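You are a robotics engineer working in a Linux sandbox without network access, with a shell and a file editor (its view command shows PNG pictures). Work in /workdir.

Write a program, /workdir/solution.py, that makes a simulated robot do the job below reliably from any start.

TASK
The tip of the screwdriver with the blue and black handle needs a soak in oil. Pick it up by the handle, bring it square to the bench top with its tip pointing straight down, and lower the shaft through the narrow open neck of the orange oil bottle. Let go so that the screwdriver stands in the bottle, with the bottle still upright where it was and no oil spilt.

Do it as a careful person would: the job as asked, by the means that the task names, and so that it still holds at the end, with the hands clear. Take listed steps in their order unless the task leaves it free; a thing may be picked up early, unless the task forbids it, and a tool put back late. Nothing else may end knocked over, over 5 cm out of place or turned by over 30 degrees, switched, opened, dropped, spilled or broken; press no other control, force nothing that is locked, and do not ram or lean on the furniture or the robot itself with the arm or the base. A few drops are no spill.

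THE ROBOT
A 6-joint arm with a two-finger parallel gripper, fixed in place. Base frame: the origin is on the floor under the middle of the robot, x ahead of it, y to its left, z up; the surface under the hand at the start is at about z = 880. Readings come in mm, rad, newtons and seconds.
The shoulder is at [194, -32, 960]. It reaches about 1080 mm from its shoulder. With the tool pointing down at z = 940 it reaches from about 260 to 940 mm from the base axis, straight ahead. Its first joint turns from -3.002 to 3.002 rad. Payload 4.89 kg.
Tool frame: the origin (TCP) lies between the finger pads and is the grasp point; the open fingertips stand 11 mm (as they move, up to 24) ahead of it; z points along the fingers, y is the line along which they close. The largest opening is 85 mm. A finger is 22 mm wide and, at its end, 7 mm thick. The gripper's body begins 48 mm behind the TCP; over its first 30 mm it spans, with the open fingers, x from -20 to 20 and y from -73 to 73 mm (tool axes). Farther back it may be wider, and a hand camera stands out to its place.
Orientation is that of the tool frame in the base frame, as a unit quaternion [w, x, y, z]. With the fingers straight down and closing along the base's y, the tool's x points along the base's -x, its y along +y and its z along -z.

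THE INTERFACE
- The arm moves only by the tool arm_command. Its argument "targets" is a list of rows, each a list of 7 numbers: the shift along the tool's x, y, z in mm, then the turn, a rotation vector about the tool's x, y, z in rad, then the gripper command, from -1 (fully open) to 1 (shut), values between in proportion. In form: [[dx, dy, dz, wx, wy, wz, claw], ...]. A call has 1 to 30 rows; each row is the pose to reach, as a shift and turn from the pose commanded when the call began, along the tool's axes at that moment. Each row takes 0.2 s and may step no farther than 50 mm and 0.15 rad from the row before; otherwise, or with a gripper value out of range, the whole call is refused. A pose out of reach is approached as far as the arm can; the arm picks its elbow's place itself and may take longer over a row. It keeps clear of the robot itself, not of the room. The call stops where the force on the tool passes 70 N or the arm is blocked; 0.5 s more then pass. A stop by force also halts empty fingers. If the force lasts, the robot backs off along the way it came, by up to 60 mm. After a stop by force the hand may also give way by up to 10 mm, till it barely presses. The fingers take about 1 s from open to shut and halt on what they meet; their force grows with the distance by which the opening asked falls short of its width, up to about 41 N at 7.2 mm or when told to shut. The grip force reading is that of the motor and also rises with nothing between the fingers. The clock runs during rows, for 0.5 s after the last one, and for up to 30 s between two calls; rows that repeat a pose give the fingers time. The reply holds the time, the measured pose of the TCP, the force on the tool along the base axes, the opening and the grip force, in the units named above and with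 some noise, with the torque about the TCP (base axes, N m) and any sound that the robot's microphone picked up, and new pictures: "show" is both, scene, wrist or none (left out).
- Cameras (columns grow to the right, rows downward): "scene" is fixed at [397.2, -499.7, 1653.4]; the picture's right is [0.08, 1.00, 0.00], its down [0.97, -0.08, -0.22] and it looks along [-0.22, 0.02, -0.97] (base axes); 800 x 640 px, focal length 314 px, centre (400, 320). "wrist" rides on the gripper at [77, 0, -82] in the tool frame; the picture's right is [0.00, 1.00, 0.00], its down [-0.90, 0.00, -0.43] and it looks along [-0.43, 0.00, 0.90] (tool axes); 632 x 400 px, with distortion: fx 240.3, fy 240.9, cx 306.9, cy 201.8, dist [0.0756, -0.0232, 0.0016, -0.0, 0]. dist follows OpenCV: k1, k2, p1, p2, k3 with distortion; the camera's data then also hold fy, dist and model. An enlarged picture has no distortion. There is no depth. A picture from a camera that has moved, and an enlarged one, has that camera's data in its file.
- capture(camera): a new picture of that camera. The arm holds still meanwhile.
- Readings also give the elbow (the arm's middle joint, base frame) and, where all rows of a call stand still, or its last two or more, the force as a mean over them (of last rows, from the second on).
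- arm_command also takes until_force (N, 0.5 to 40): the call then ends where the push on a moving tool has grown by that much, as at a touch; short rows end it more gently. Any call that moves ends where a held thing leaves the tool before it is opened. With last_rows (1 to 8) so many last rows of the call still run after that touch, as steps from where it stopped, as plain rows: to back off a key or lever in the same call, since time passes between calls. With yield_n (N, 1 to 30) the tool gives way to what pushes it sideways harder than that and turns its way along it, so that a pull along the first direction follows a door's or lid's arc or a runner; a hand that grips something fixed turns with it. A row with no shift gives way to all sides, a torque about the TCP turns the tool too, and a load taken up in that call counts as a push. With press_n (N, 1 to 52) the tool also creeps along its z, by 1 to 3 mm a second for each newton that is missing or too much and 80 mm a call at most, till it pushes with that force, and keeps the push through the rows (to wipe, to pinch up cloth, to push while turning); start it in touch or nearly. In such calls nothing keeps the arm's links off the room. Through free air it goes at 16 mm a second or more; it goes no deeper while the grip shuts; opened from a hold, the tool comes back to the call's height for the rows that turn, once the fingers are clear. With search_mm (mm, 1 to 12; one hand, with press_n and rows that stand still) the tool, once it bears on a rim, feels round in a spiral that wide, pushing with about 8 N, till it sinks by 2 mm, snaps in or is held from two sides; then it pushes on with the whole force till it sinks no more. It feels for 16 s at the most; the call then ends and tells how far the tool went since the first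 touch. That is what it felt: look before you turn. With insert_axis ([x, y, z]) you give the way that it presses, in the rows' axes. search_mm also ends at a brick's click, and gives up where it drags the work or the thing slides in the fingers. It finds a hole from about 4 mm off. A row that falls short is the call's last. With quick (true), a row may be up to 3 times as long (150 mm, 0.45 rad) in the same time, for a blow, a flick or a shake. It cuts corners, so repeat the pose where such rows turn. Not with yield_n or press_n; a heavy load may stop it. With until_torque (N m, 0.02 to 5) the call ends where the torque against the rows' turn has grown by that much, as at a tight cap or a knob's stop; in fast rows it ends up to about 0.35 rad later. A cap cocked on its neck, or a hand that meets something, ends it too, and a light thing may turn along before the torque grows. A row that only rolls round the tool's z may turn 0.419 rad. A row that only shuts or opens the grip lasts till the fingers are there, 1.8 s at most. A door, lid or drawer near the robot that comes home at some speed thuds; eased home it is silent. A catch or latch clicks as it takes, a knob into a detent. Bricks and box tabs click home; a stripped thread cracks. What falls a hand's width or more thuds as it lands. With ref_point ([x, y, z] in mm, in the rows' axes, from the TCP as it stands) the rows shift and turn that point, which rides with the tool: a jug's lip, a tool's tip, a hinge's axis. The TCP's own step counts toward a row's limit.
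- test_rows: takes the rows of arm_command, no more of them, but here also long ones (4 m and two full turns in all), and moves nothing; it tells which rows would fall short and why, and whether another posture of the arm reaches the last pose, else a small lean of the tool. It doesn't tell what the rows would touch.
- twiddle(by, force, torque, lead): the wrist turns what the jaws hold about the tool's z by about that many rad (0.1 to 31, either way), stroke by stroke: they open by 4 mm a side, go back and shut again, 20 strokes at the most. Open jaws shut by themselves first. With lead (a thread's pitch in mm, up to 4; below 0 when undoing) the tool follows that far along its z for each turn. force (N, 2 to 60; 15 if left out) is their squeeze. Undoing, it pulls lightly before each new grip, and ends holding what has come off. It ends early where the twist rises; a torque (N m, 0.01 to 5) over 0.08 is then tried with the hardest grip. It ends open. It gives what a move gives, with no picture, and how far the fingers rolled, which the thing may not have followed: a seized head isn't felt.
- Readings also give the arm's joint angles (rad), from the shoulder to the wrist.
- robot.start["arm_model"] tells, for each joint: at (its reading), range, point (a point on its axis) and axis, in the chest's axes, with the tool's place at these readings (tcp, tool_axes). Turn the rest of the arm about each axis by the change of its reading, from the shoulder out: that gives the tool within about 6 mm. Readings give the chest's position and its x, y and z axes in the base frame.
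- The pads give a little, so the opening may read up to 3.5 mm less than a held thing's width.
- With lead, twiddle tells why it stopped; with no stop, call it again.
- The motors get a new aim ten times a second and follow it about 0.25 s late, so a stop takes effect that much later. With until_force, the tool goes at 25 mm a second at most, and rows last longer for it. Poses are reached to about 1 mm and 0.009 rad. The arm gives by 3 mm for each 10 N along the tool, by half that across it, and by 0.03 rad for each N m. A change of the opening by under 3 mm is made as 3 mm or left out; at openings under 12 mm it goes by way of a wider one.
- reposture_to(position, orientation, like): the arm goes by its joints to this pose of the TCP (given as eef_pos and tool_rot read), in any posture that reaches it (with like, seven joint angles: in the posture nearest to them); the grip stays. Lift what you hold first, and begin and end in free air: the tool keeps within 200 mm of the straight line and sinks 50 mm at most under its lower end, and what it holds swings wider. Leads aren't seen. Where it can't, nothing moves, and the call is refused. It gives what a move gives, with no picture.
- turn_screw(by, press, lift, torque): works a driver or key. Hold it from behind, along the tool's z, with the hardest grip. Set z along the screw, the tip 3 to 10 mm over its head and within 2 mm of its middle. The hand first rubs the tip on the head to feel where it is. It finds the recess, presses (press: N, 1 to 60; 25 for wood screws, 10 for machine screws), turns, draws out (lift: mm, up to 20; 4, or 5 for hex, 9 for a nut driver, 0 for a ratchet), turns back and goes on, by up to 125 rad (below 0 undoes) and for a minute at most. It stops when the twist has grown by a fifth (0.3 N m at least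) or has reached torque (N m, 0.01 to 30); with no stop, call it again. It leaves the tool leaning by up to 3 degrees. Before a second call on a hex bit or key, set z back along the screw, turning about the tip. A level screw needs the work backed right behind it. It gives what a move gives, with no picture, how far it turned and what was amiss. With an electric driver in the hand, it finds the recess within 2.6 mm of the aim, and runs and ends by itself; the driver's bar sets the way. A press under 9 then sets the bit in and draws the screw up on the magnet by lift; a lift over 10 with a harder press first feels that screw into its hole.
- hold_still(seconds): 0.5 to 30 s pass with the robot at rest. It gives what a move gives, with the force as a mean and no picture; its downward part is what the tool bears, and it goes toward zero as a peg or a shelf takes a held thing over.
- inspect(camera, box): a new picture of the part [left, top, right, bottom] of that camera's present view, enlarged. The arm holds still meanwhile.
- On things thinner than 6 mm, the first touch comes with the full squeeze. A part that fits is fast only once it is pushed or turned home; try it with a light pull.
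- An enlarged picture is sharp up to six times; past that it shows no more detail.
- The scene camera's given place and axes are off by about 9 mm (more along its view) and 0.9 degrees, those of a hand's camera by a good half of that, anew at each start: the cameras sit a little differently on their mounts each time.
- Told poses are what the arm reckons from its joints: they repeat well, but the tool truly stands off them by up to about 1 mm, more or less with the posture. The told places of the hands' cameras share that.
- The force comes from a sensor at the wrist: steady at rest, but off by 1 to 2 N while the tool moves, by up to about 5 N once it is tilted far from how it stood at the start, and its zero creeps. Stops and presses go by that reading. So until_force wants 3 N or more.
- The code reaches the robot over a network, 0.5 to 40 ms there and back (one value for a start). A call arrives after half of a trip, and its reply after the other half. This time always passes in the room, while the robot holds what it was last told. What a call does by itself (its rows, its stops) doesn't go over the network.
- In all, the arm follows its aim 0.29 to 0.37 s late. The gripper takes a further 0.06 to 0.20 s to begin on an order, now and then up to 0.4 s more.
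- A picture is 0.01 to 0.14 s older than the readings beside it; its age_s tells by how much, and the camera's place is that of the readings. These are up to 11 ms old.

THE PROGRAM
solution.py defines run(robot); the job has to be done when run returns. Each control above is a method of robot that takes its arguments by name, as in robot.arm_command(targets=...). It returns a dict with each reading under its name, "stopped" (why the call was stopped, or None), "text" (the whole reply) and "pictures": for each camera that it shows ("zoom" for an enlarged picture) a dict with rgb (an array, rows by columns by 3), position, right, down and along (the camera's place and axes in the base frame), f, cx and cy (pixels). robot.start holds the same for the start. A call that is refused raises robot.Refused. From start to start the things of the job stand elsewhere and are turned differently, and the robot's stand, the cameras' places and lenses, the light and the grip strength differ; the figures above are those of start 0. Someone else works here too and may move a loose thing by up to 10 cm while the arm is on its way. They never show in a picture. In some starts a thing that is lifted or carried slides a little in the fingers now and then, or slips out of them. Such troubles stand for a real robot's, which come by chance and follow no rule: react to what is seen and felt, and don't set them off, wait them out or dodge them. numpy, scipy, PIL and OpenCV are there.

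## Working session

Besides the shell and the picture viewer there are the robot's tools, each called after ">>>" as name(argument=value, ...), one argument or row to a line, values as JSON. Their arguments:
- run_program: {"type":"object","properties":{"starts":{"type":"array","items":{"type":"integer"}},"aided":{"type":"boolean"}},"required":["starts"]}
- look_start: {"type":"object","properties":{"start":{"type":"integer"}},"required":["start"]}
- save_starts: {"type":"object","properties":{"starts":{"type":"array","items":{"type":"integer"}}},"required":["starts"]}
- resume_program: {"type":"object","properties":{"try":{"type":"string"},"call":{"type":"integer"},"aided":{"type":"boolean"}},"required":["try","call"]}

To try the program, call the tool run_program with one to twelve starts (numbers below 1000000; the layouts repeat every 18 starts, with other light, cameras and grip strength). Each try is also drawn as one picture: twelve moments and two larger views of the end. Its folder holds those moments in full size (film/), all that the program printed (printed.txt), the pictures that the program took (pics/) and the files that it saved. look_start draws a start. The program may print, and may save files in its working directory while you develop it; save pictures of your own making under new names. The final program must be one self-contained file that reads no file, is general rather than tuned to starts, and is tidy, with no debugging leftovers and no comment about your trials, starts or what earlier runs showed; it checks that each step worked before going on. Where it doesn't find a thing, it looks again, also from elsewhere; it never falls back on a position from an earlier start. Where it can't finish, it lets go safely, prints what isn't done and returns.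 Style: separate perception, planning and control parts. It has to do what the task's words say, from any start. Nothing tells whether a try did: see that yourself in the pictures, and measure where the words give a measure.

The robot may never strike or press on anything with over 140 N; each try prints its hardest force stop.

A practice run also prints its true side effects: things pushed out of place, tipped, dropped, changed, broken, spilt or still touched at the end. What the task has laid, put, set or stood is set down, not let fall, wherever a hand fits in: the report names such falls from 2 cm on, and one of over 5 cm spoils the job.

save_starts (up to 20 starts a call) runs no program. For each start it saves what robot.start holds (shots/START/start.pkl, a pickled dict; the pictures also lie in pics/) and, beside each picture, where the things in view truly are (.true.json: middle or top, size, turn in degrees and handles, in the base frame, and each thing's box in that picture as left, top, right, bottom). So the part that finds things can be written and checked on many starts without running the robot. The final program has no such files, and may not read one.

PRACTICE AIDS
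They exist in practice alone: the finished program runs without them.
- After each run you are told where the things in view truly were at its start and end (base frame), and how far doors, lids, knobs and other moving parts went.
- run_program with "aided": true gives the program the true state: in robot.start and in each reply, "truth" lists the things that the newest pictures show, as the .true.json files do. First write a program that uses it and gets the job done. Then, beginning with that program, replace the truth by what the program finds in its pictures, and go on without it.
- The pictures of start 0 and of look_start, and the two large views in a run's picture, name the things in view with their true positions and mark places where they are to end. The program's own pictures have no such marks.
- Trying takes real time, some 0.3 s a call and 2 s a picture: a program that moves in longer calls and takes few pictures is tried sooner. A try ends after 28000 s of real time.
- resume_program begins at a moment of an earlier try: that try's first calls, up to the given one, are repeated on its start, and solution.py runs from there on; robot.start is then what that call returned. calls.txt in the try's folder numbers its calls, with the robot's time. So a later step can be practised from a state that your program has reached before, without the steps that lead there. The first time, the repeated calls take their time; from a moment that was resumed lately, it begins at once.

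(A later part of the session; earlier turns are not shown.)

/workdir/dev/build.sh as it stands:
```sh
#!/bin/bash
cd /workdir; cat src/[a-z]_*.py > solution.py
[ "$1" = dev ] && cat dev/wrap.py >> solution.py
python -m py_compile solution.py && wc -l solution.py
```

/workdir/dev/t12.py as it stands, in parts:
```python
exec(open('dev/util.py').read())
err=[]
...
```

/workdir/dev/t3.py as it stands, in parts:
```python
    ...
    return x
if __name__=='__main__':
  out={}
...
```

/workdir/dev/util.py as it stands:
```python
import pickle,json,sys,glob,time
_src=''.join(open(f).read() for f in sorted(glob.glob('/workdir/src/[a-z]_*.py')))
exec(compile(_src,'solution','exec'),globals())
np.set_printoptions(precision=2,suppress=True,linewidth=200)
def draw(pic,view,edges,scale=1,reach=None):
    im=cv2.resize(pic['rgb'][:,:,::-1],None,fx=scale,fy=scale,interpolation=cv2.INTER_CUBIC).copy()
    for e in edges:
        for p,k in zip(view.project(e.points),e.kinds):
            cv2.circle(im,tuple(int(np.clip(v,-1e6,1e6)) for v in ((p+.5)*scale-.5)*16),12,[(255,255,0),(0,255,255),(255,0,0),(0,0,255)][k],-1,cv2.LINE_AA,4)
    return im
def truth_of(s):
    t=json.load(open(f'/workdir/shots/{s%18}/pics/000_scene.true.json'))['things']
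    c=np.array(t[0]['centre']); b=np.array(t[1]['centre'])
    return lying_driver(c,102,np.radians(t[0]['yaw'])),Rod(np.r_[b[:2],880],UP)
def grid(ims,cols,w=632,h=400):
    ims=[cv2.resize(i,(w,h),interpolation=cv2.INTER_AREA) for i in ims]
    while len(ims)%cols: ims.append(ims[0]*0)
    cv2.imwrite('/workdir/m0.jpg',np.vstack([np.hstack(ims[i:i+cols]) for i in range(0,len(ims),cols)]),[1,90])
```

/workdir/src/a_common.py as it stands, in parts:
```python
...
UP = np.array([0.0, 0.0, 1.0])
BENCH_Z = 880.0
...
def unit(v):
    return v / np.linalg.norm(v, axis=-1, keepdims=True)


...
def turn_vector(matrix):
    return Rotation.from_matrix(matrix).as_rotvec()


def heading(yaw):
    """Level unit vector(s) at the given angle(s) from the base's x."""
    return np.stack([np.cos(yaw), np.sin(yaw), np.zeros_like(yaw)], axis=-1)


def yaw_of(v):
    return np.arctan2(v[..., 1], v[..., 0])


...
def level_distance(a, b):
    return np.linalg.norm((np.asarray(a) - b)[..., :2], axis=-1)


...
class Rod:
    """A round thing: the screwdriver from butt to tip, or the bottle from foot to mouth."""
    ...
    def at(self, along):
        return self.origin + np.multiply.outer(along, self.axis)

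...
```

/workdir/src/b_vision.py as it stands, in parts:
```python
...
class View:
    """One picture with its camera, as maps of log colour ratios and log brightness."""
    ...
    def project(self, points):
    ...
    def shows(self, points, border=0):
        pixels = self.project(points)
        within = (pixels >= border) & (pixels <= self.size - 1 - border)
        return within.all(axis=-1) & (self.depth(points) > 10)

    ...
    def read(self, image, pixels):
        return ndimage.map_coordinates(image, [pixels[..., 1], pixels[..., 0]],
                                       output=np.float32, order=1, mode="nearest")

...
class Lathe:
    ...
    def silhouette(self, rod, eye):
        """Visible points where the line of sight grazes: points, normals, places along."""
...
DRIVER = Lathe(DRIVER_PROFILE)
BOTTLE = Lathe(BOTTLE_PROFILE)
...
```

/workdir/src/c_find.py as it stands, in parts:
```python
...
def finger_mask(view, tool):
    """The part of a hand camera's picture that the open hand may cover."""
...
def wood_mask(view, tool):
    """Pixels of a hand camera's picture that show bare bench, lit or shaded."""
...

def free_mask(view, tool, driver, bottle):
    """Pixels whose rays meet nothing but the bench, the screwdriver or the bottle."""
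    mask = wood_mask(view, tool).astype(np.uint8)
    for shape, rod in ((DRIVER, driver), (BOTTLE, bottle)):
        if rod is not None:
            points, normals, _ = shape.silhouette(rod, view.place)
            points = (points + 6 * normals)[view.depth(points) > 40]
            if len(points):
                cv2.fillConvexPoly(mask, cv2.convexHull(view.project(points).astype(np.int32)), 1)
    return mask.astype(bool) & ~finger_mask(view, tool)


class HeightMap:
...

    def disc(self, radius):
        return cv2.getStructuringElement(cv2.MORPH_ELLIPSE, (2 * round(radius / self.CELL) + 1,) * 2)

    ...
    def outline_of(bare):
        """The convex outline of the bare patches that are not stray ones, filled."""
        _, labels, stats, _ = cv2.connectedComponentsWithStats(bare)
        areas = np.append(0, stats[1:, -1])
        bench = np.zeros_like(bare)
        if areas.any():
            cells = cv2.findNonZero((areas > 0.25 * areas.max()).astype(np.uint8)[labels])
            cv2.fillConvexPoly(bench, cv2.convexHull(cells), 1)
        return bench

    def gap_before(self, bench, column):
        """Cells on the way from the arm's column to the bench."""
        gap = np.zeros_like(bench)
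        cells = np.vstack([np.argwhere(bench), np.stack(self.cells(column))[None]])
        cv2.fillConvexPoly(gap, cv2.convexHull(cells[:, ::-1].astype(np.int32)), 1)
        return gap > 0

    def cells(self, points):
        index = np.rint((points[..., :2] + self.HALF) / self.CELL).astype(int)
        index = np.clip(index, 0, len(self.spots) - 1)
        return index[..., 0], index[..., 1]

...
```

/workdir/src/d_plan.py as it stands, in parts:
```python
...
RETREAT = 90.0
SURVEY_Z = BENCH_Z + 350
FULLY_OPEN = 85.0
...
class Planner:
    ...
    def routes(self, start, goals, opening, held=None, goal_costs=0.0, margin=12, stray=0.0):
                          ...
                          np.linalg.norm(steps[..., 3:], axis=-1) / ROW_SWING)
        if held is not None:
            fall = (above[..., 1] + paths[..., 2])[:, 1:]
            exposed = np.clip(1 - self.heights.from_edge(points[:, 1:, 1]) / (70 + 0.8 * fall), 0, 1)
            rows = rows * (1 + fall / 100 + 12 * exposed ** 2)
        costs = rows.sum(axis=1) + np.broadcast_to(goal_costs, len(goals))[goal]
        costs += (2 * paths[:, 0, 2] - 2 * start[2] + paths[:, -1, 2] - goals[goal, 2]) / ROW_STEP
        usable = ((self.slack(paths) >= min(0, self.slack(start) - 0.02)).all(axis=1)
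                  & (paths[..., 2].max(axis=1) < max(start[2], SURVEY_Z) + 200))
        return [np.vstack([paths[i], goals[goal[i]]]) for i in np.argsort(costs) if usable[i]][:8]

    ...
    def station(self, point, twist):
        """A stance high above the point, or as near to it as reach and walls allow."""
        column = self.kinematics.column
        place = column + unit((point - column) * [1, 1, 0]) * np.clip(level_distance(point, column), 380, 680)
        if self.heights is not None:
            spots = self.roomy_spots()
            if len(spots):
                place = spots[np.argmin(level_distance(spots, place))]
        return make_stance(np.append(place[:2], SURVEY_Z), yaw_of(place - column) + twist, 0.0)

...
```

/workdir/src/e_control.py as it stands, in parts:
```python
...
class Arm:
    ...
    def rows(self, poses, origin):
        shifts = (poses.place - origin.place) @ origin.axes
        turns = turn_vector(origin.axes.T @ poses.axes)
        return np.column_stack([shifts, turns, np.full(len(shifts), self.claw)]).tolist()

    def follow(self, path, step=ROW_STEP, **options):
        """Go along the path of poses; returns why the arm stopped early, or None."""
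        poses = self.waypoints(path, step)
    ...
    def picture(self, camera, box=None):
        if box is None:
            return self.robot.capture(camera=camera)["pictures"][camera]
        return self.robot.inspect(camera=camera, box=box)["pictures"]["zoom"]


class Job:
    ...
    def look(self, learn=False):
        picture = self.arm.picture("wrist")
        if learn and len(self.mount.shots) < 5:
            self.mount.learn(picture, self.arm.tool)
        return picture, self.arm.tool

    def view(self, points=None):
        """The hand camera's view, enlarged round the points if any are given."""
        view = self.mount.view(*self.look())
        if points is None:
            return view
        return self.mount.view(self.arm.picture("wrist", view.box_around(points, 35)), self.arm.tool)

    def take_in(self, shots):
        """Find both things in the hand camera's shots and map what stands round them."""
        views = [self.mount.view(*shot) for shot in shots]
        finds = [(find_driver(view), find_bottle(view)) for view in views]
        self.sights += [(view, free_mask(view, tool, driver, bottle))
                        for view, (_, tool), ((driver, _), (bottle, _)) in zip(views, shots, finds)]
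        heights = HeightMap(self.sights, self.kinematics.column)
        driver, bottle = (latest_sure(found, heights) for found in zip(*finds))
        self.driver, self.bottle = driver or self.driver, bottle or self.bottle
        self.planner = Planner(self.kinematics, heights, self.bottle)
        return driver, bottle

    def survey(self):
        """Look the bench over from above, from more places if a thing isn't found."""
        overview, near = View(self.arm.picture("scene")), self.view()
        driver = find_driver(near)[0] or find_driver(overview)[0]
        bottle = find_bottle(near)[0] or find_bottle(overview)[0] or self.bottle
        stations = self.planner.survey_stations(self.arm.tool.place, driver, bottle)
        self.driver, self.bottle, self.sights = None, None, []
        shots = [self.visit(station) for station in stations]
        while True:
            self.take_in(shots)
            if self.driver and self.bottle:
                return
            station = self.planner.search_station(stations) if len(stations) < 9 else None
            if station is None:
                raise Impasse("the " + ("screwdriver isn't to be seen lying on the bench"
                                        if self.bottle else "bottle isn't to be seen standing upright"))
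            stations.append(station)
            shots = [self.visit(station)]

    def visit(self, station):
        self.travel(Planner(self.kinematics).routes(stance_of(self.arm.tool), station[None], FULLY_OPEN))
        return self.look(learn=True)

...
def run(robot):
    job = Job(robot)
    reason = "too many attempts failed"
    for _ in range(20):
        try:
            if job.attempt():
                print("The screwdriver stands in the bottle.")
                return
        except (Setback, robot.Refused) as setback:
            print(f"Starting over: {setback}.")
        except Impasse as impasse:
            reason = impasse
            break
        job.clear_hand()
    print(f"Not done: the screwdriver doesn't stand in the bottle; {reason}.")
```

View /workdir/runs/010_start0/film.png

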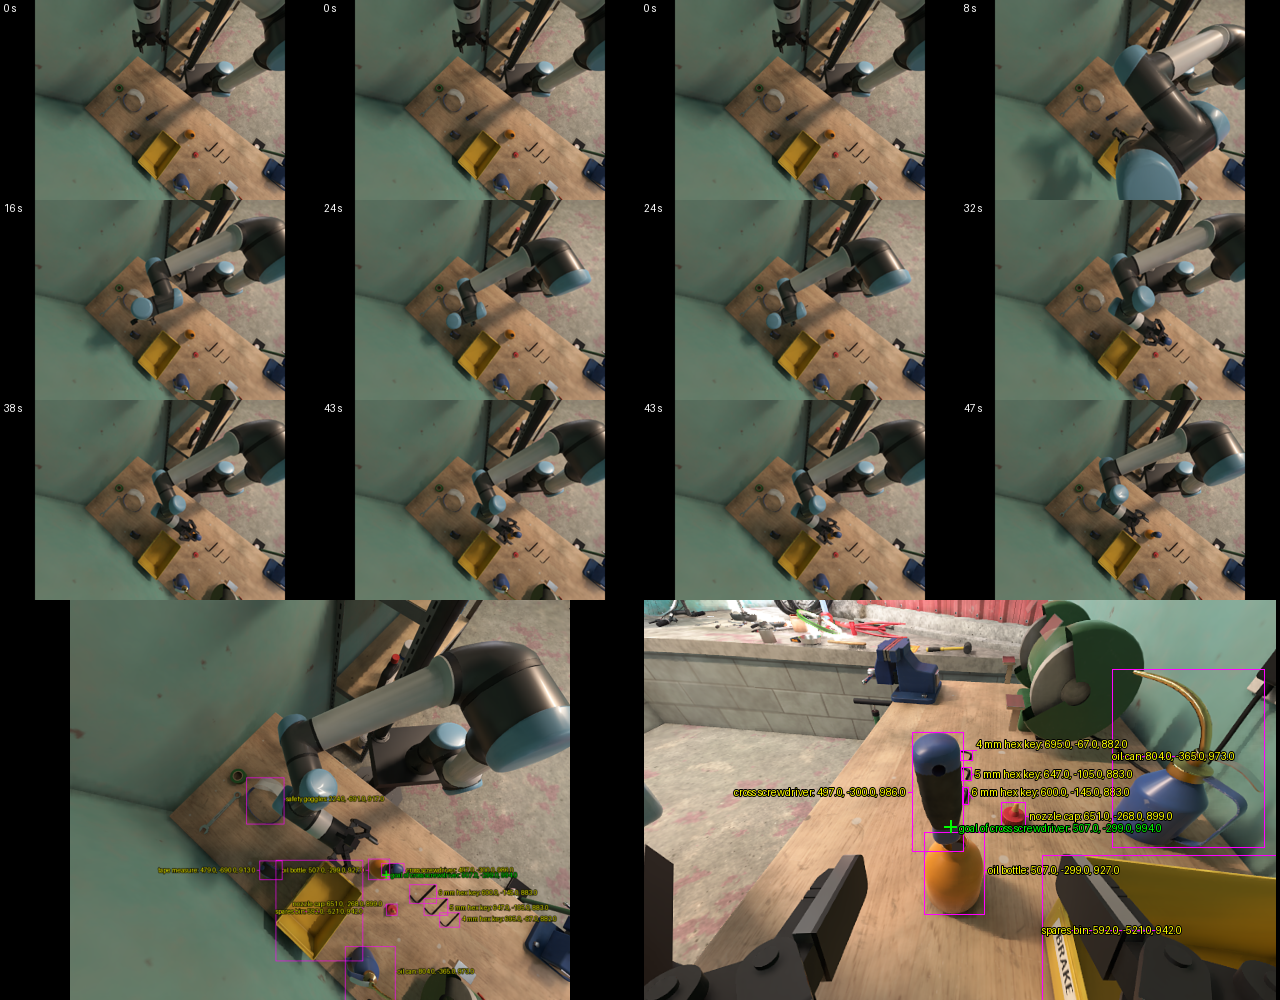

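>>> run_program(
  starts=[1,2,4,5,6,7,8,9],
  aided=true,
)

```text
start 1: the program ran to its end; ended at 87 s after 131 calls; force stops 0; side effects: none; picture: runs/011_start1/film.png
truly, at the start (base frame, mm): cross screwdriver middle [61.0, -574.0, 895.0], turned 137.0 degrees; oil bottle middle [427.0, -253.0, 927.0], turned 151.0 degrees; vice jaw middle [779.0, 310.0, 950.0], slid to -0.0 (shut 0.0, open 80.0); vice screw bar middle [726.0, 363.0, 926.0], turned to -0.0 degrees (shut 0.0, open 200.0); 4 mm hex key middle [701.0, -73.0, 882.0], turned 125.0 degrees; 5 mm hex key middle [653.0, -111.0, 883.0], turned 125.0 degrees
truly, at the end (base frame, mm): cross screwdriver middle [206.0, -533.0, 895.0], turned 180.0 degrees; oil bottle middle [427.0, -253.0, 927.0], turned 151.0 degrees; safety goggles middle [224.0, -691.0, 917.0], turned -135.0 degrees; tape measure middle [479.0, -691.0, 913.0], turned -125.0 degrees
truly, parts that move: vice jaw slides from 0 (shut) to 80 (open) mm: -0 at the start, -0 to -0 on the way, -0 at the end; vice screw bar turns from 0 (shut) to 200 (open) degrees: -0 at the start, -0 to -0 on the way, -0 at the end
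46 Starting over: no route is in reach.
48 Starting over: no route is in reach.
50 Starting over: no route is in reach.
52 Starting over: no route is in reach.
54 Starting over: no route is in reach.
56 Starting over: no route is in reach.
58 Starting over: no route is in reach.
61 Starting over: no route is in reach.
63 Starting over: no route is in reach.
65 Starting over: no route is in reach.
67 Starting over: no route is in reach.
70 Starting over: no route is in reach.
72 Starting over: no route is in reach.
74 Starting over: no route is in reach.
76 Starting over: no route is in reach.
78 Starting over: no route is in reach.
80 Starting over: no route is in reach.
83 Starting over: no route is in reach.
85 Starting over: no route is in reach.
87 Not done: the screwdriver doesn't stand in the bottle; too many attempts failed.

start 2: the program ran to its end; ended at 250 s after 260 calls; force stops 0; side effects: none; picture: runs/011_start2/film.png
truly, at the start (base frame, mm): cross screwdriver middle [373.0, -224.0, 895.0], turned 132.0 degrees; oil bottle middle [588.0, 69.0, 927.0], turned -72.0 degrees; 6 mm hex key middle [701.0, -3.0, 883.0], turned 125.0 degrees; nozzle cap middle [651.0, -268.0, 899.0], turned -45.0 degrees
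truly, at the end (base frame, mm): cross screwdriver middle [373.0, -224.0, 895.0], turned 132.0 degrees; oil bottle middle [588.0, 69.0, 927.0], turned -72.0 degrees; nozzle cap middle [651.0, -268.0, 899.0], turned -45.0 degrees
truly, parts that move: vice jaw slides from 0 (shut) to 80 (open) mm: -0 at the start, -0 to -0 on the way, -0 at the end; vice screw bar turns from 0 (shut) to 200 (open) degrees: -0 at the start, -0 to -0 on the way, -0 at the end; bench grinder wheels turns from 0 (shut) to 180 (open) degrees: 0 at the start, 0 to 0 on the way, 0 at the end; bench grinder switch turns from -7 (shut) to 7 (open) degrees: -7 at the start, -7 to -7 on the way, -7 at the end
8 Starting over: there is no room to take the handle and carry it.
22 Starting over: there is no room to take the handle and carry it.
35 Starting over: there is no room to take the handle and carry it.
47 Starting over: there is no room to take the handle and carry it.
60 Starting over: there is no room to take the handle and carry it.
72 Starting over: there is no room to take the handle and carry it.
85 Starting over: there is no room to take the handle and carry it.
97 Starting over: there is no room to take the handle and carry it.
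110 Starting over: there is no room to take the handle and carry it.
122 Starting over: there is no room to take the handle and carry it.
135 Starting over: there is no room to take the handle and carry it.
147 Starting over: there is no room to take the handle and carry it.
160 Starting over: there is no room to take the handle and carry it.
172 Starting over: there is no room to take the handle and carry it.
185 Starting over: there is no room to take the handle and carry it.
197 Starting over: there is no room to take the handle and carry it.
210 Starting over: there is no room to take the handle and carry it.
222 Starting over: there is no room to take the handle and carry it.
235 Starting over: there is no room to take the handle and carry it.
247 Starting over: there is no room to take the handle and carry it.
250 Not done: the screwdriver doesn't stand in the bottle; too many attempts failed.

start 4: the program ran to its end; ended at 43 s after 37 calls; force stops 0; side effects: none; picture: runs/011_start4/film.png
truly, at the start (base frame, mm): cross screwdriver middle [447.0, -352.0, 895.0], turned -176.0 degrees; oil bottle middle [483.0, -97.0, 927.0], turned -62.0 degrees
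truly, at the end (base frame, mm): cross screwdriver middle [473.0, -100.0, 986.0], turned -41.0 degrees; oil bottle middle [483.0, -97.0, 927.0], turned -62.0 degrees; nozzle cap middle [615.0, -304.0, 899.0], turned -45.0 degrees; 6 mm hex key middle [654.0, -50.0, 883.0], turned 125.0 degrees; 5 mm hex key middle [701.0, -11.0, 883.0], turned 125.0 degrees; spares bin middle [557.0, -556.0, 942.0], turned -135.0 degrees; oil can middle [769.0, -400.0, 973.0], turned -105.0 degrees; 4 mm hex key middle [749.0, 28.0, 882.0], turned 125.0 degrees
truly, parts that move: bench grinder switch turns from -7 (shut) to 7 (open) degrees: -7 at the start, -7 to -7 on the way, -7 at the end
43 The screwdriver stands in the bottle.

start 5: the program ran to its end; ended at 257 s after 260 calls; force stops 0; side effects: none; picture: runs/011_start5/film.png
truly, at the start (base frame, mm): cross screwdriver middle [101.0, -507.0, 895.0], turned 39.0 degrees; oil bottle middle [591.0, -329.0, 927.0], turned -98.0 degrees
truly, at the end (base frame, mm): cross screwdriver middle [101.0, -507.0, 895.0], turned 39.0 degrees; oil bottle middle [591.0, -329.0, 927.0], turned -98.0 degrees; safety goggles middle [224.0, -691.0, 917.0], turned -135.0 degrees; insulating tape middle [106.0, -813.0, 889.0], turned -45.0 degrees
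9 Starting over: there is no room to take the handle and carry it.
22 Starting over: there is no room to take the handle and carry it.
35 Starting over: there is no room to take the handle and carry it.
48 Starting over: there is no room to take the handle and carry it.
61 Starting over: there is no room to take the handle and carry it.
74 Starting over: there is no room to take the handle and carry it.
87 Starting over: there is no room to take the handle and carry it.
100 Starting over: there is no room to take the handle and carry it.
113 Starting over: there is no room to take the handle and carry it.
126 Starting over: there is no room to take the handle and carry it.
139 Starting over: there is no room to take the handle and carry it.
151 Starting over: there is no room to take the handle and carry it.
164 Starting over: there is no room to take the handle and carry it.
177 Starting over: there is no room to take the handle and carry it.
190 Starting over: there is no room to take the handle and carry it.
203 Starting over: there is no room to take the handle and carry it.
216 Starting over: there is no room to take the handle and carry it.
229 Starting over: there is no room to take the handle and carry it.
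242 Starting over: there is no room to take the handle and carry it.
255 Starting over: there is no room to take the handle and carry it.
257 Not done: the screwdriver doesn't stand in the bottle; too many attempts failed.

start 6: the program ran to its end; ended at 45 s after 37 calls; force stops 0; side effects: none; picture: runs/011_start6/film.png
truly, at the start (base frame, mm): cross screwdriver middle [398.0, -235.0, 895.0], turned -146.0 degrees; oil bottle middle [718.0, -118.0, 927.0], turned -36.0 degrees; nozzle cap middle [615.0, -233.0, 899.0], turned -45.0 degrees; 6 mm hex key middle [682.0, 49.0, 883.0], turned 125.0 degrees; oil can middle [769.0, -330.0, 973.0], turned -105.0 degrees; 5 mm hex key middle [729.0, 88.0, 883.0], turned 125.0 degrees; bench grinder plug middle [890.0, -366.0, 1080.0], turned -135.0 degrees; bench grinder wheels middle [938.0, -47.0, 1005.0], turned to 0.0 degrees (shut 0.0, open 180.0)
truly, at the end (base frame, mm): cross screwdriver middle [714.0, -110.0, 986.0], turned -118.0 degrees; oil bottle middle [718.0, -118.0, 927.0], turned -36.0 degrees; nozzle cap middle [615.0, -233.0, 899.0], turned -45.0 degrees; 6 mm hex key middle [682.0, 49.0, 883.0], turned 125.0 degrees; oil can middle [769.0, -330.0, 973.0], turned -105.0 degrees; 5 mm hex key middle [729.0, 88.0, 883.0], turned 125.0 degrees; bench grinder wheels middle [938.0, -47.0, 1005.0], turned to 0.0 degrees (shut 0.0, open 180.0); bench grinder switch middle [885.0, 6.0, 908.0], turned to -7.0 degrees (shut -7.0, open 7.0); bench grinder plug middle [890.0, -366.0, 1080.0], turned -135.0 degrees; 4 mm hex key middle [777.0, 127.0, 882.0], turned 125.0 degrees; bench grinder cord middle [909.0, -287.0, 919.0]; spares bin middle [557.0, -486.0,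 942.0], turned -135.0 degrees
truly, parts that move: bench grinder wheels turns from 0 (shut) to 180 (open) degrees: 0 at the start, 0 to 0 on the way, 0 at the end; bench grinder switch turns from -7 (shut) to 7 (open) degrees: -7 at the start, -7 to -7 on the way, -7 at the end
45 The screwdriver stands in the bottle.

start 7: the program ran to its end; ended at 69 s after 59 calls; force stops 0; side effects: none; picture: runs/011_start7/film.png
truly, at the start (base frame, mm): cross screwdriver middle [371.0, -433.0, 895.0], turned -1.0 degrees; oil bottle middle [330.0, -245.0, 927.0], turned 121.0 degrees; safety goggles middle [224.0, -691.0, 917.0], turned -135.0 degrees
truly, at the end (base frame, mm): cross screwdriver middle [335.0, -246.0, 986.0], turned -9.0 degrees; oil bottle middle [330.0, -245.0, 927.0], turned 121.0 degrees; nozzle cap middle [651.0, -268.0, 899.0], turned -45.0 degrees; 6 mm hex key middle [605.0, -99.0, 883.0], turned 125.0 degrees; spares bin middle [592.0, -521.0, 942.0], turned -135.0 degrees; oil can middle [804.0, -365.0, 973.0], turned -105.0 degrees
24 Starting over: the screwdriver slipped out of the fingers.
69 The screwdriver stands in the bottle.

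start 8: the program ran to its end; ended at 369 s after 364 calls; force stops 0; side effects: none; picture: runs/011_start8/film.png
truly, at the start (base frame, mm): cross screwdriver middle [304.0, -385.0, 895.0], turned 26.0 degrees; oil bottle middle [734.0, -155.0, 927.0], turned 134.0 degrees; nozzle cap middle [651.0, -268.0, 899.0], turned -45.0 degrees; spares bin middle [592.0, -521.0, 942.0], turned -135.0 degrees; 6 mm hex key middle [685.0, -19.0, 883.0], turned 125.0 degrees; oil can middle [804.0, -365.0, 973.0], turned -105.0 degrees
truly, at the end (base frame, mm): cross screwdriver middle [425.0, -388.0, 895.0], turned 20.0 degrees; oil bottle middle [734.0, -155.0, 927.0], turned 134.0 degrees; spares bin middle [592.0, -521.0, 942.0], turned -135.0 degrees; nozzle cap middle [651.0, -268.0, 899.0], turned -45.0 degrees; tape measure middle [479.0, -690.0, 913.0], turned -125.0 degrees
truly, parts that move: bench grinder wheels turns from 0 (shut) to 180 (open) degrees: 0 at the start, 0 to 0 on the way, 0 at the end; bench grinder switch turns from -7 (shut) to 7 (open) degrees: -7 at the start, -7 to -7 on the way, -7 at the end; vice jaw slides from 0 (shut) to 80 (open) mm: -0 at the start, -0 to -0 on the way, -0 at the end
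84 Starting over: no route is in reach.
145 Starting over: no route is in reach.
159 Starting over: no route is in reach.
173 Starting over: no route is in reach.
187 Starting over: no route is in reach.
201 Starting over: no route is in reach.
215 Starting over: no route is in reach.
229 Starting over: no route is in reach.
244 Starting over: no route is in reach.
257 Starting over: no route is in reach.
271 Starting over: no route is in reach.
285 Starting over: no route is in reach.
298 Starting over: no route is in reach.
312 Starting over: no route is in reach.
326 Starting over: no route is in reach.
340 Starting over: no route is in reach.
354 Starting over: no route is in reach.
367 Starting over: no route is in reach.
369 Not done: the screwdriver doesn't stand in the bottle; too many attempts failed.

start 9: the program ran to its end; ended at 266 s after 261 calls; force stops 0; side effects: none; picture: runs/011_start9/film.png
truly, at the start (base frame, mm): cross screwdriver middle [172.0, -500.0, 895.0], turned 84.0 degrees; oil bottle middle [500.0, -228.0, 927.0], turned -12.0 degrees; spares bin middle [592.0, -592.0, 942.0], turned -135.0 degrees; safety goggles middle [224.0, -761.0, 917.0], turned -135.0 degrees; nozzle cap middle [651.0, -339.0, 899.0], turned -45.0 degrees
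truly, at the end (base frame, mm): cross screwdriver middle [172.0, -500.0, 895.0], turned 84.0 degrees; oil bottle middle [500.0, -228.0, 927.0], turned -12.0 degrees; safety goggles middle [224.0, -761.0, 917.0], turned -135.0 degrees
11 Starting over: no route is in reach.
24 Starting over: there is no room to take the handle and carry it.
38 Starting over: there is no room to take the handle and carry it.
51 Starting over: there is no room to take the handle and carry it.
64 Starting over: there is no room to take the handle and carry it.
78 Starting over: there is no room to take the handle and carry it.
91 Starting over: there is no room to take the handle and carry it.
104 Starting over: there is no room to take the handle and carry it.
117 Starting over: there is no room to take the handle and carry it.
131 Starting over: there is no room to take the handle and carry it.
144 Starting over: there is no room to take the handle and carry it.
157 Starting over: there is no room to take the handle and carry it.
170 Starting over: there is no room to take the handle and carry it.
184 Starting over: there is no room to take the handle and carry it.
197 Starting over: there is no room to take the handle and carry it.
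210 Starting over: there is no room to take the handle and carry it.
223 Starting over: there is no room to take the handle and carry it.
236 Starting over: there is no room to take the handle and carry it.
250 Starting over: there is no room to take the handle and carry it.
263 Starting over: there is no room to take the handle and carry it.
266 Not done: the screwdriver doesn't stand in the bottle; too many attempts failed.
```

```bash
cd /workdir && cat > dev/maps.py <<'EOF'
exec(open('dev/util.py').read())
def mapim(m,route=None,label=''):
    h=m['height'].astype(float); im=cv2.applyColorMap(np.clip(h*255/300,0,255).astype('u1'),cv2.COLORMAP_TURBO); im[h>1000]=90; im[(h==0)]=(200,220,230); im[(h==0)&(m['inset']==0)]=255
    k=3; im=cv2.resize(im,None,fx=k,fy=k,interpolation=cv2.INTER_NEAREST)
    P=lambda p:(int((p[1]+1280)/8*k+k/2),int((p[0]+1280)/8*k+k/2))
    if m['driver']: r=Rod(**m['driver']); cv2.line(im,P(r.at(0.)),P(r.at(204.)),(0,0,0),1); cv2.line(im,P(r.at(0.)),P(r.at(100.)),(0,0,0),8)
    if m['bottle']: cv2.circle(im,P(m['bottle']['origin']),12,(0,120,255),2)
    if route is not None:
        for s in route[::3]: cv2.line(im,P(s),P(s[:3]+50*heading(s[3])),(0,160,0)); cv2.circle(im,P(s),2,(0,0,255),-1)
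    im=im[380:960,60:720].copy(); cv2.putText(im,label,(5,20),0,.6,(0,0,255),2); return im
if __name__=='__main__':
    ims=[]
    for a in sys.argv[1:]:
        run,_,k=a.partition(':'); st,L=pickle.load(open(f'runs/{run}/trace.pkl','rb')); idx=[i for i,e in enumerate(L) if e[0]=='map']; i=idx[int(k or 0)]
        nxt=[e for e in L[i+1:] if e[0] in('map','route')]
        ims.append(mapim(L[i][2],nxt[0][2] if nxt and nxt[0][0]=='route' else None,a))
    grid(ims,3,560,492)
EOF
python dev/maps.py 010_start0 011_start1 011_start2 011_start5 011_start8 011_start9; for s in 1 8 9; do echo == $s; grep -v '^   #' runs/011_start$s/notes.txt | head -28 | cut -c1-250; done
```

```text
== 1
survey
 take_in mount [-7.6  1.4  2.7] [-0.5 -0.3  0.4] driver (array([ 103.1, -613.2,  894.8]), 137) ([[102.0, -613.0, 895.0]], 137.0, 0) bottle None [427.0, -253.0, 927.0]
 take_in mount [-7.   1.8  3.3] [-0.4 -0.3  0.4] driver (array([ 103.2, -613.4,  894.5]), 137) ([[102.0, -613.0, 895.0]], 137.0, 0) bottle [ 428.7 -253.6  879. ] [427.0, -253.0, 927.0]
approach
 pick (0, 62, 10, True, False) 0.10s
 take_in mount [-6.7  1.8  3.2] [-0.4 -0.4  0.4] driver (array([ 103.7, -613.5,  894. ]), 137) ([[102.0, -613.0, 895.0]], 137.0, 0) bottle None [427.0, -253.0, 927.0]
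 pick (0, 62, 10, False, False) 0.09s
 take_in mount [-6.7  1.8  3.2] [-0.4 -0.4  0.4] driver (array([ 101.9, -612.4,  893.6]), 137) ([[102.0, -613.0, 895.0]], 137.0, 0) bottle None [427.0, -253.0, 927.0]
 pick (0, 62, 10, False, False) 0.10s
grasp
lay_down
  routes_to_free_spot 8 (array([ 101.6, -611.7,  928.6,   -3.9,    0. ]), array([ 261.6, -531.7,  929. ,    3.1,    0. ]), 'zmax', np.float64(949.0)) 0.08s
clear_hand
survey
   test_rows would fall short: row 18, 19 (row 18: joint 6 at its end (1 is at the shoulder); short by 7.0 mm and 2.094 rad; another posture of the arm reaches the last pose)
PRINT Starting over: no route is in reach.
clear_hand
survey
   test_rows would fall short: row 18, 19 (row 18: joint 6 at its end (1 is at the shoulder); short by 7.0 mm and 2.094 rad; another posture of the arm reaches the last pose)
PRINT Starting over: no route is in reach.
clear_hand
survey
   test_rows would fall short: row 18, 19 (row 18: joint 6 at its end (1 is at the shoulder); short by 7.0 mm and 2.094 rad; another posture of the arm reaches the last pose)
PRINT Starting over: no route is in reach.
clear_hand
survey
   test_rows would fall short: row 18, 19 (row 18: joint 6 at its end (1 is at the shoulder); short by 7.0 mm and 2.094 rad; another posture of the arm reaches the last pose)
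PRINT Starting over: no route is in reach.
== 8
survey
 take_in mount [ 3.7  4.9 -1.8] [ 0.4 -0.6  0.2] driver None ([[254.0, -410.0, 895.0]], 26.0, 0) bottle [ 733.1 -154.8  878.9] [734.0, -155.0, 927.0]
 take_in mount [ 3.5  2.9 -3.7] [ 0.3 -0.5  0.5] driver None ([[254.0, -410.0, 895.0]], 26.0, 0) bottle [ 735.2 -155.8  879.1] [734.0, -155.0, 927.0]
 take_in mount [ 2.8  3.2 -4.1] [ 0.3 -0.5  0.5] driver None ([[254.0, -410.0, 895.0]], 26.0, 0) bottle [ 735.7 -156.5  879. ] [734.0, -155.0, 927.0]
 take_in mount [ 2.8  3.2 -4.1] [ 0.3 -0.5  0.5] driver None ([[254.0, -410.0, 895.0]], 26.0, 0) bottle [ 735.3 -153.7  879.6] [734.0, -155.0, 927.0]
 take_in mount [ 2.8  3.2 -4.1] [ 0.3 -0.5  0.5] driver None ([[254.0, -410.0, 895.0]], 26.0, 0) bottle None [734.0, -155.0, 927.0]
 take_in mount [ 2.8  3.2 -4.1] [ 0.3 -0.5  0.5] driver (array([ 253.6, -410.4,  894.2]), 26) ([[254.0, -410.0, 895.0]], 26.0, 0) bottle [ 735.9 -154.7  878.8] [734.0, -155.0, 927.0]
approach
 pick (0, 62, 10, False, False) 0.09s
 take_in mount [ 2.8  3.2 -4.1] [ 0.3 -0.5  0.5] driver (array([ 255.1, -409.4,  893.7]), 26) ([[254.0, -410.0, 895.0]], 26.0, 0) bottle None [734.0, -155.0, 927.0]
 pick (0, 62, 10, False, False) 0.10s
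grasp
lay_down
  routes_to_free_spot 8 (array([ 254.9, -408.8,  928.8,    0.5,    0. ]), array([ 294.9, -408.8,  929. ,    0.3,    0. ]), 'zmax', np.float64(929.0)) 0.08s
clear_hand
survey
 take_in mount [ 2.8  3.2 -4.1] [ 0.3 -0.5  0.5] driver None ([[293.0, -409.0, 895.0]], 20.0, 0) bottle [ 734.3 -155.2  879. ] [734.0, -155.0, 927.0]
 take_in mount [ 2.8  3.2 -4.1] [ 0.3 -0.5  0.5] driver None ([[293.0, -409.0, 895.0]], 20.0, 0) bottle [ 735.8 -155.4  879. ] [734.0, -155.0, 927.0]
 take_in mount [ 2.8  3.2 -4.1] [ 0.3 -0.5  0.5] driver None ([[293.0, -409.0, 895.0]], 20.0, 0) bottle [ 735.8 -157.2  879. ] [734.0, -155.0, 927.0]
 take_in mount [ 2.8  3.2 -4.1] [ 0.3 -0.5  0.5] driver (array([ 293.3, -410. ,  894.4]), 20) ([[293.0, -409.0, 895.0]], 20.0, 0) bottle [ 735.7 -154.5  878.7] [734.0, -155.0, 927.0]
approach
 pick (12, 62, 10, False, True) 0.02s
 take_in mount [ 2.8  3.2 -4.1] [ 0.3 -0.5  0.5] driver (array([ 294.4, -409. ,  894.2]), 20) ([[293.0, -409.0, 895.0]], 20.0, 0) bottle None [734.0, -155.0, 927.0]
 pick (12, 62, 10, False, True) 0.02s
grasp
  routes_to_bottle 8 (array([ 295.3, -408.2,  930.1,    0.3,    0.2]), array([ 724.9, -155.9, 1154.7,    3.3,   -1.3]), 'zmax', np.float64(1155.0)) 0.01s
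   test_rows would fall short: row 16, 17, 18, 19 (row 16: joint 6 at its end (1 is at the shoulder); short by 3.0 mm and 0.698 rad; another posture of the arm reaches the last pose)
   test_rows would fall short: row 14, 15, 16, 17, 18, 19 (row 14: joint 6 at its end (1 is at the shoulder); short by 7.0 mm and 0.995 rad; another posture of the arm reaches the last pose)
== 9
survey
 take_in mount [-1.9  4.9  9.4] [ 0.1  0.2 -0. ] driver (array([ 167.7, -556.8,  894.8]), 83) ([[166.0, -556.0, 895.0]], 84.0, 0) bottle [ 503.3 -226.   879.4] [500.0, -228.0, 927.0]
approach
 pick (-25, 62, -8, True, False) 0.13s
PRINT Starting over: no route is in reach.
clear_hand
survey
 take_in mount [-2.3  5.   9.1] [0.1 0.2 0. ] driver (array([ 167.4, -557.1,  894.6]), 83) ([[166.0, -556.0, 895.0]], 84.0, 0) bottle [ 501.6 -227.3  878.7] [500.0, -228.0, 927.0]
approach
 pick None 0.04s
PRINT Starting over: there is no room to take the handle and carry it.
clear_hand
survey
 take_in mount [-2.3  5.   9.1] [0.1 0.2 0. ] driver (array([ 167.5, -557. ,  894.4]), 83) ([[166.0, -556.0, 895.0]], 84.0, 0) bottle [ 500.9 -227.9  879.2] [500.0, -228.0, 927.0]
approach
 pick None 0.04s
PRINT Starting over: there is no room to take the handle and carry it.
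clear_hand
survey
 take_in mount [-2.3  5.   9.1] [0.1 0.2 0. ] driver (array([ 167.6, -557. ,  894.7]), 83) ([[166.0, -556.0, 895.0]], 84.0, 0) bottle [ 501.1 -227.4  879.1] [500.0, -228.0, 927.0]
approach
 pick None 0.04s
PRINT Starting over: there is no room to take the handle and carry it.
clear_hand
survey
 take_in mount [-2.3  5.   9.1] [0.1 0.2 0. ] driver (array([ 167.3, -557.3,  894.8]), 83) ([[166.0, -556.0, 895.0]], 84.0, 0) bottle [ 501.  -228.   879.1] [500.0, -228.0, 927.0]
approach
 pick None 0.04s
```

View /workdir/m0.jpg

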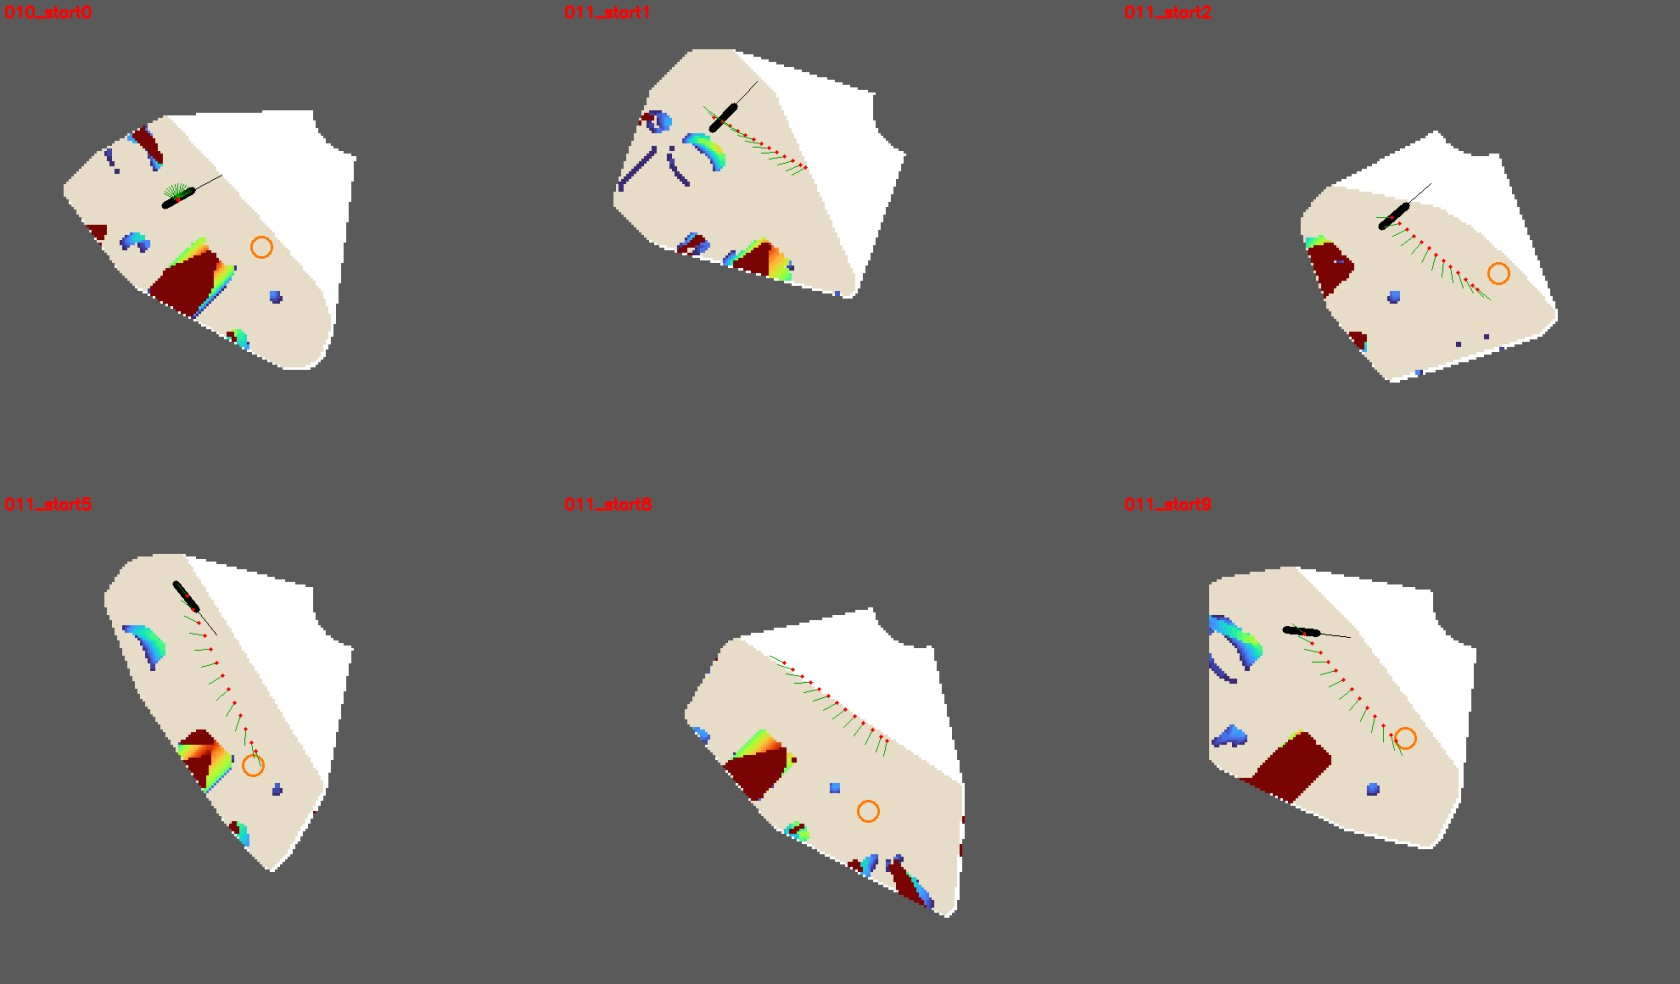

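```bash
cd /workdir && python - <<'EOF'
s=open('/workdir/src/c_find.py').read()
a=s.index('def free_mask'); b=s.index('    def disc(self')
s=s[:a]+'''class Sight:
    """What one hand camera picture tells about the bench."""

    def __init__(self, view, tool, driver, bottle):
        self.view = view
        self.unhidden = ~finger_mask(view, tool)
        wood = wood_mask(view, tool)
        self.lit_wood = wood & (view.light > 4.3) & (view.yellow > 0.2) & (view.red > 0.13)
        free = wood.astype(np.uint8)
        for shape, rod in ((DRIVER, driver), (BOTTLE, bottle)):
            if rod is not None:
                points, normals, _ = shape.silhouette(rod, view.place)
                corners = view.project(points + 6 * normals).astype(np.int32)
                cv2.fillConvexPoly(free, cv2.convexHull(corners), 1)
        # Pixels whose rays meet nothing but the bench, the screwdriver or the bottle
        self.free = (free > 0) & self.unhidden


class HeightMap:
    """How high things may stand on each spot of the bench, as far as pictures rule out.

    Rays that end on bare bench have crossed free air. What lies beyond the bench counts as
    a wall, but for the gap between the bench and the robot.
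    """
    CELL, HALF, TALLEST, WALL = 8.0, 1280.0, 300.0, 2000.0

    def __init__(self, sights, column):
        """`column` is where the arm is mounted."""
        ticks = np.arange(-self.HALF, self.HALF, self.CELL)
        self.spots = np.stack([*np.meshgrid(ticks, ticks, indexing="ij"),
                               np.full((len(ticks),) * 2, BENCH_Z)], axis=-1)
        seen, free, lit = self.votes(sights, self.spots, ("unhidden", "free", "lit_wood"))
        bare = ((lit > 0) & (2 * free > seen)).astype(np.uint8)
        bench = self.outline_of(cv2.morphologyEx(bare, cv2.MORPH_OPEN, self.disc(24)))
        self.inset = cv2.distanceTransform(bench, cv2.DIST_L2, 5) * self.CELL
        self.height = np.full(bench.shape, self.WALL, np.float32)
        self.height[self.gap_before(bench, column)] = 0
        self.height[level_distance(self.spots, column) < 130] = self.WALL
        levels = np.arange(0, self.TALLEST + 1, 10)
        free = self.votes(sights, self.spots[bench > 0][:, None] + np.outer(levels, UP), ["free"])[0] > 0
        free[:, -1] = True
        self.height[bench > 0] = levels[np.argmax(free, axis=1)]
        self.height = ndimage.grey_opening(self.height, 2)
        self.widened = {}

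    @staticmethod
    def votes(sights, points, masks):
        """For each of the named masks, in how many sights each point falls on it."""
        votes = np.zeros((len(masks), *points.shape[:-1]), int)
        for sight in sights:
            shown = sight.view.shows(points)
            columns, rows = np.rint(sight.view.project(points[shown])).astype(int).T
            for count, mask in zip(votes, masks):
                count[shown] += getattr(sight, mask)[rows, columns]
        return votes

'''+s[b:]
s=s.replace("(areas > 0.25 * areas.max())","(areas > 0.15 * areas.max())")
s=s.replace('''        cells = np.vstack([np.argwhere(bench), np.stack(self.cells(column))[None]])
''','''        cells = np.argwhere(bench | (level_distance(self.spots, column) < 130))
''')
open('/workdir/src/c_find.py','w').write(s)

s=open('/workdir/src/d_plan.py').read()
s=s.replace("SURVEY_Z = BENCH_Z + 350","SURVEY_Z = BENCH_Z + 430")
s=s.replace("yaw_of(place - column) + twist, 0.0)","yaw_of(place - column) + twist, -0.2)")
s=s.replace("< max(start[2], SURVEY_Z) + 200))","< max(start[2], SURVEY_Z) + 120))")
open('/workdir/src/d_plan.py','w').write(s)

s=open('/workdir/src/e_control.py').read()
s=s.replace('''        turns = turn_vector(origin.axes.T @ poses.axes)
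''','''        turns = turn_vector(origin.axes.T @ poses.axes)
        for before, after in zip(turns, turns[1:]):      # count on past half a turn
            if np.linalg.norm(after - before) > np.pi:
                after -= 2 * np.pi * unit(after)
''')
s=s.replace('''        self.sights += [(view, free_mask(view, tool, driver, bottle))
''','''        self.sights += [Sight(view, tool, driver, bottle)
''')
s=s.replace('''        overview, near = View(self.arm.picture("scene")), self.view()
''','''        shots = [self.look(learn=True)]
        overview, near = View(self.arm.picture("scene")), self.mount.view(*shots[0])
''').replace("        shots = [self.visit(station) for station in stations]","        shots += [self.visit(station) for station in stations]").replace("len(self.mount.shots) < 5","len(self.mount.shots) < 6").replace("for _ in range(20):","for _ in range(4):")
open('/workdir/src/e_control.py','w').write(s)
EOF
dev/build.sh dev
```

```text
1351 solution.py
```

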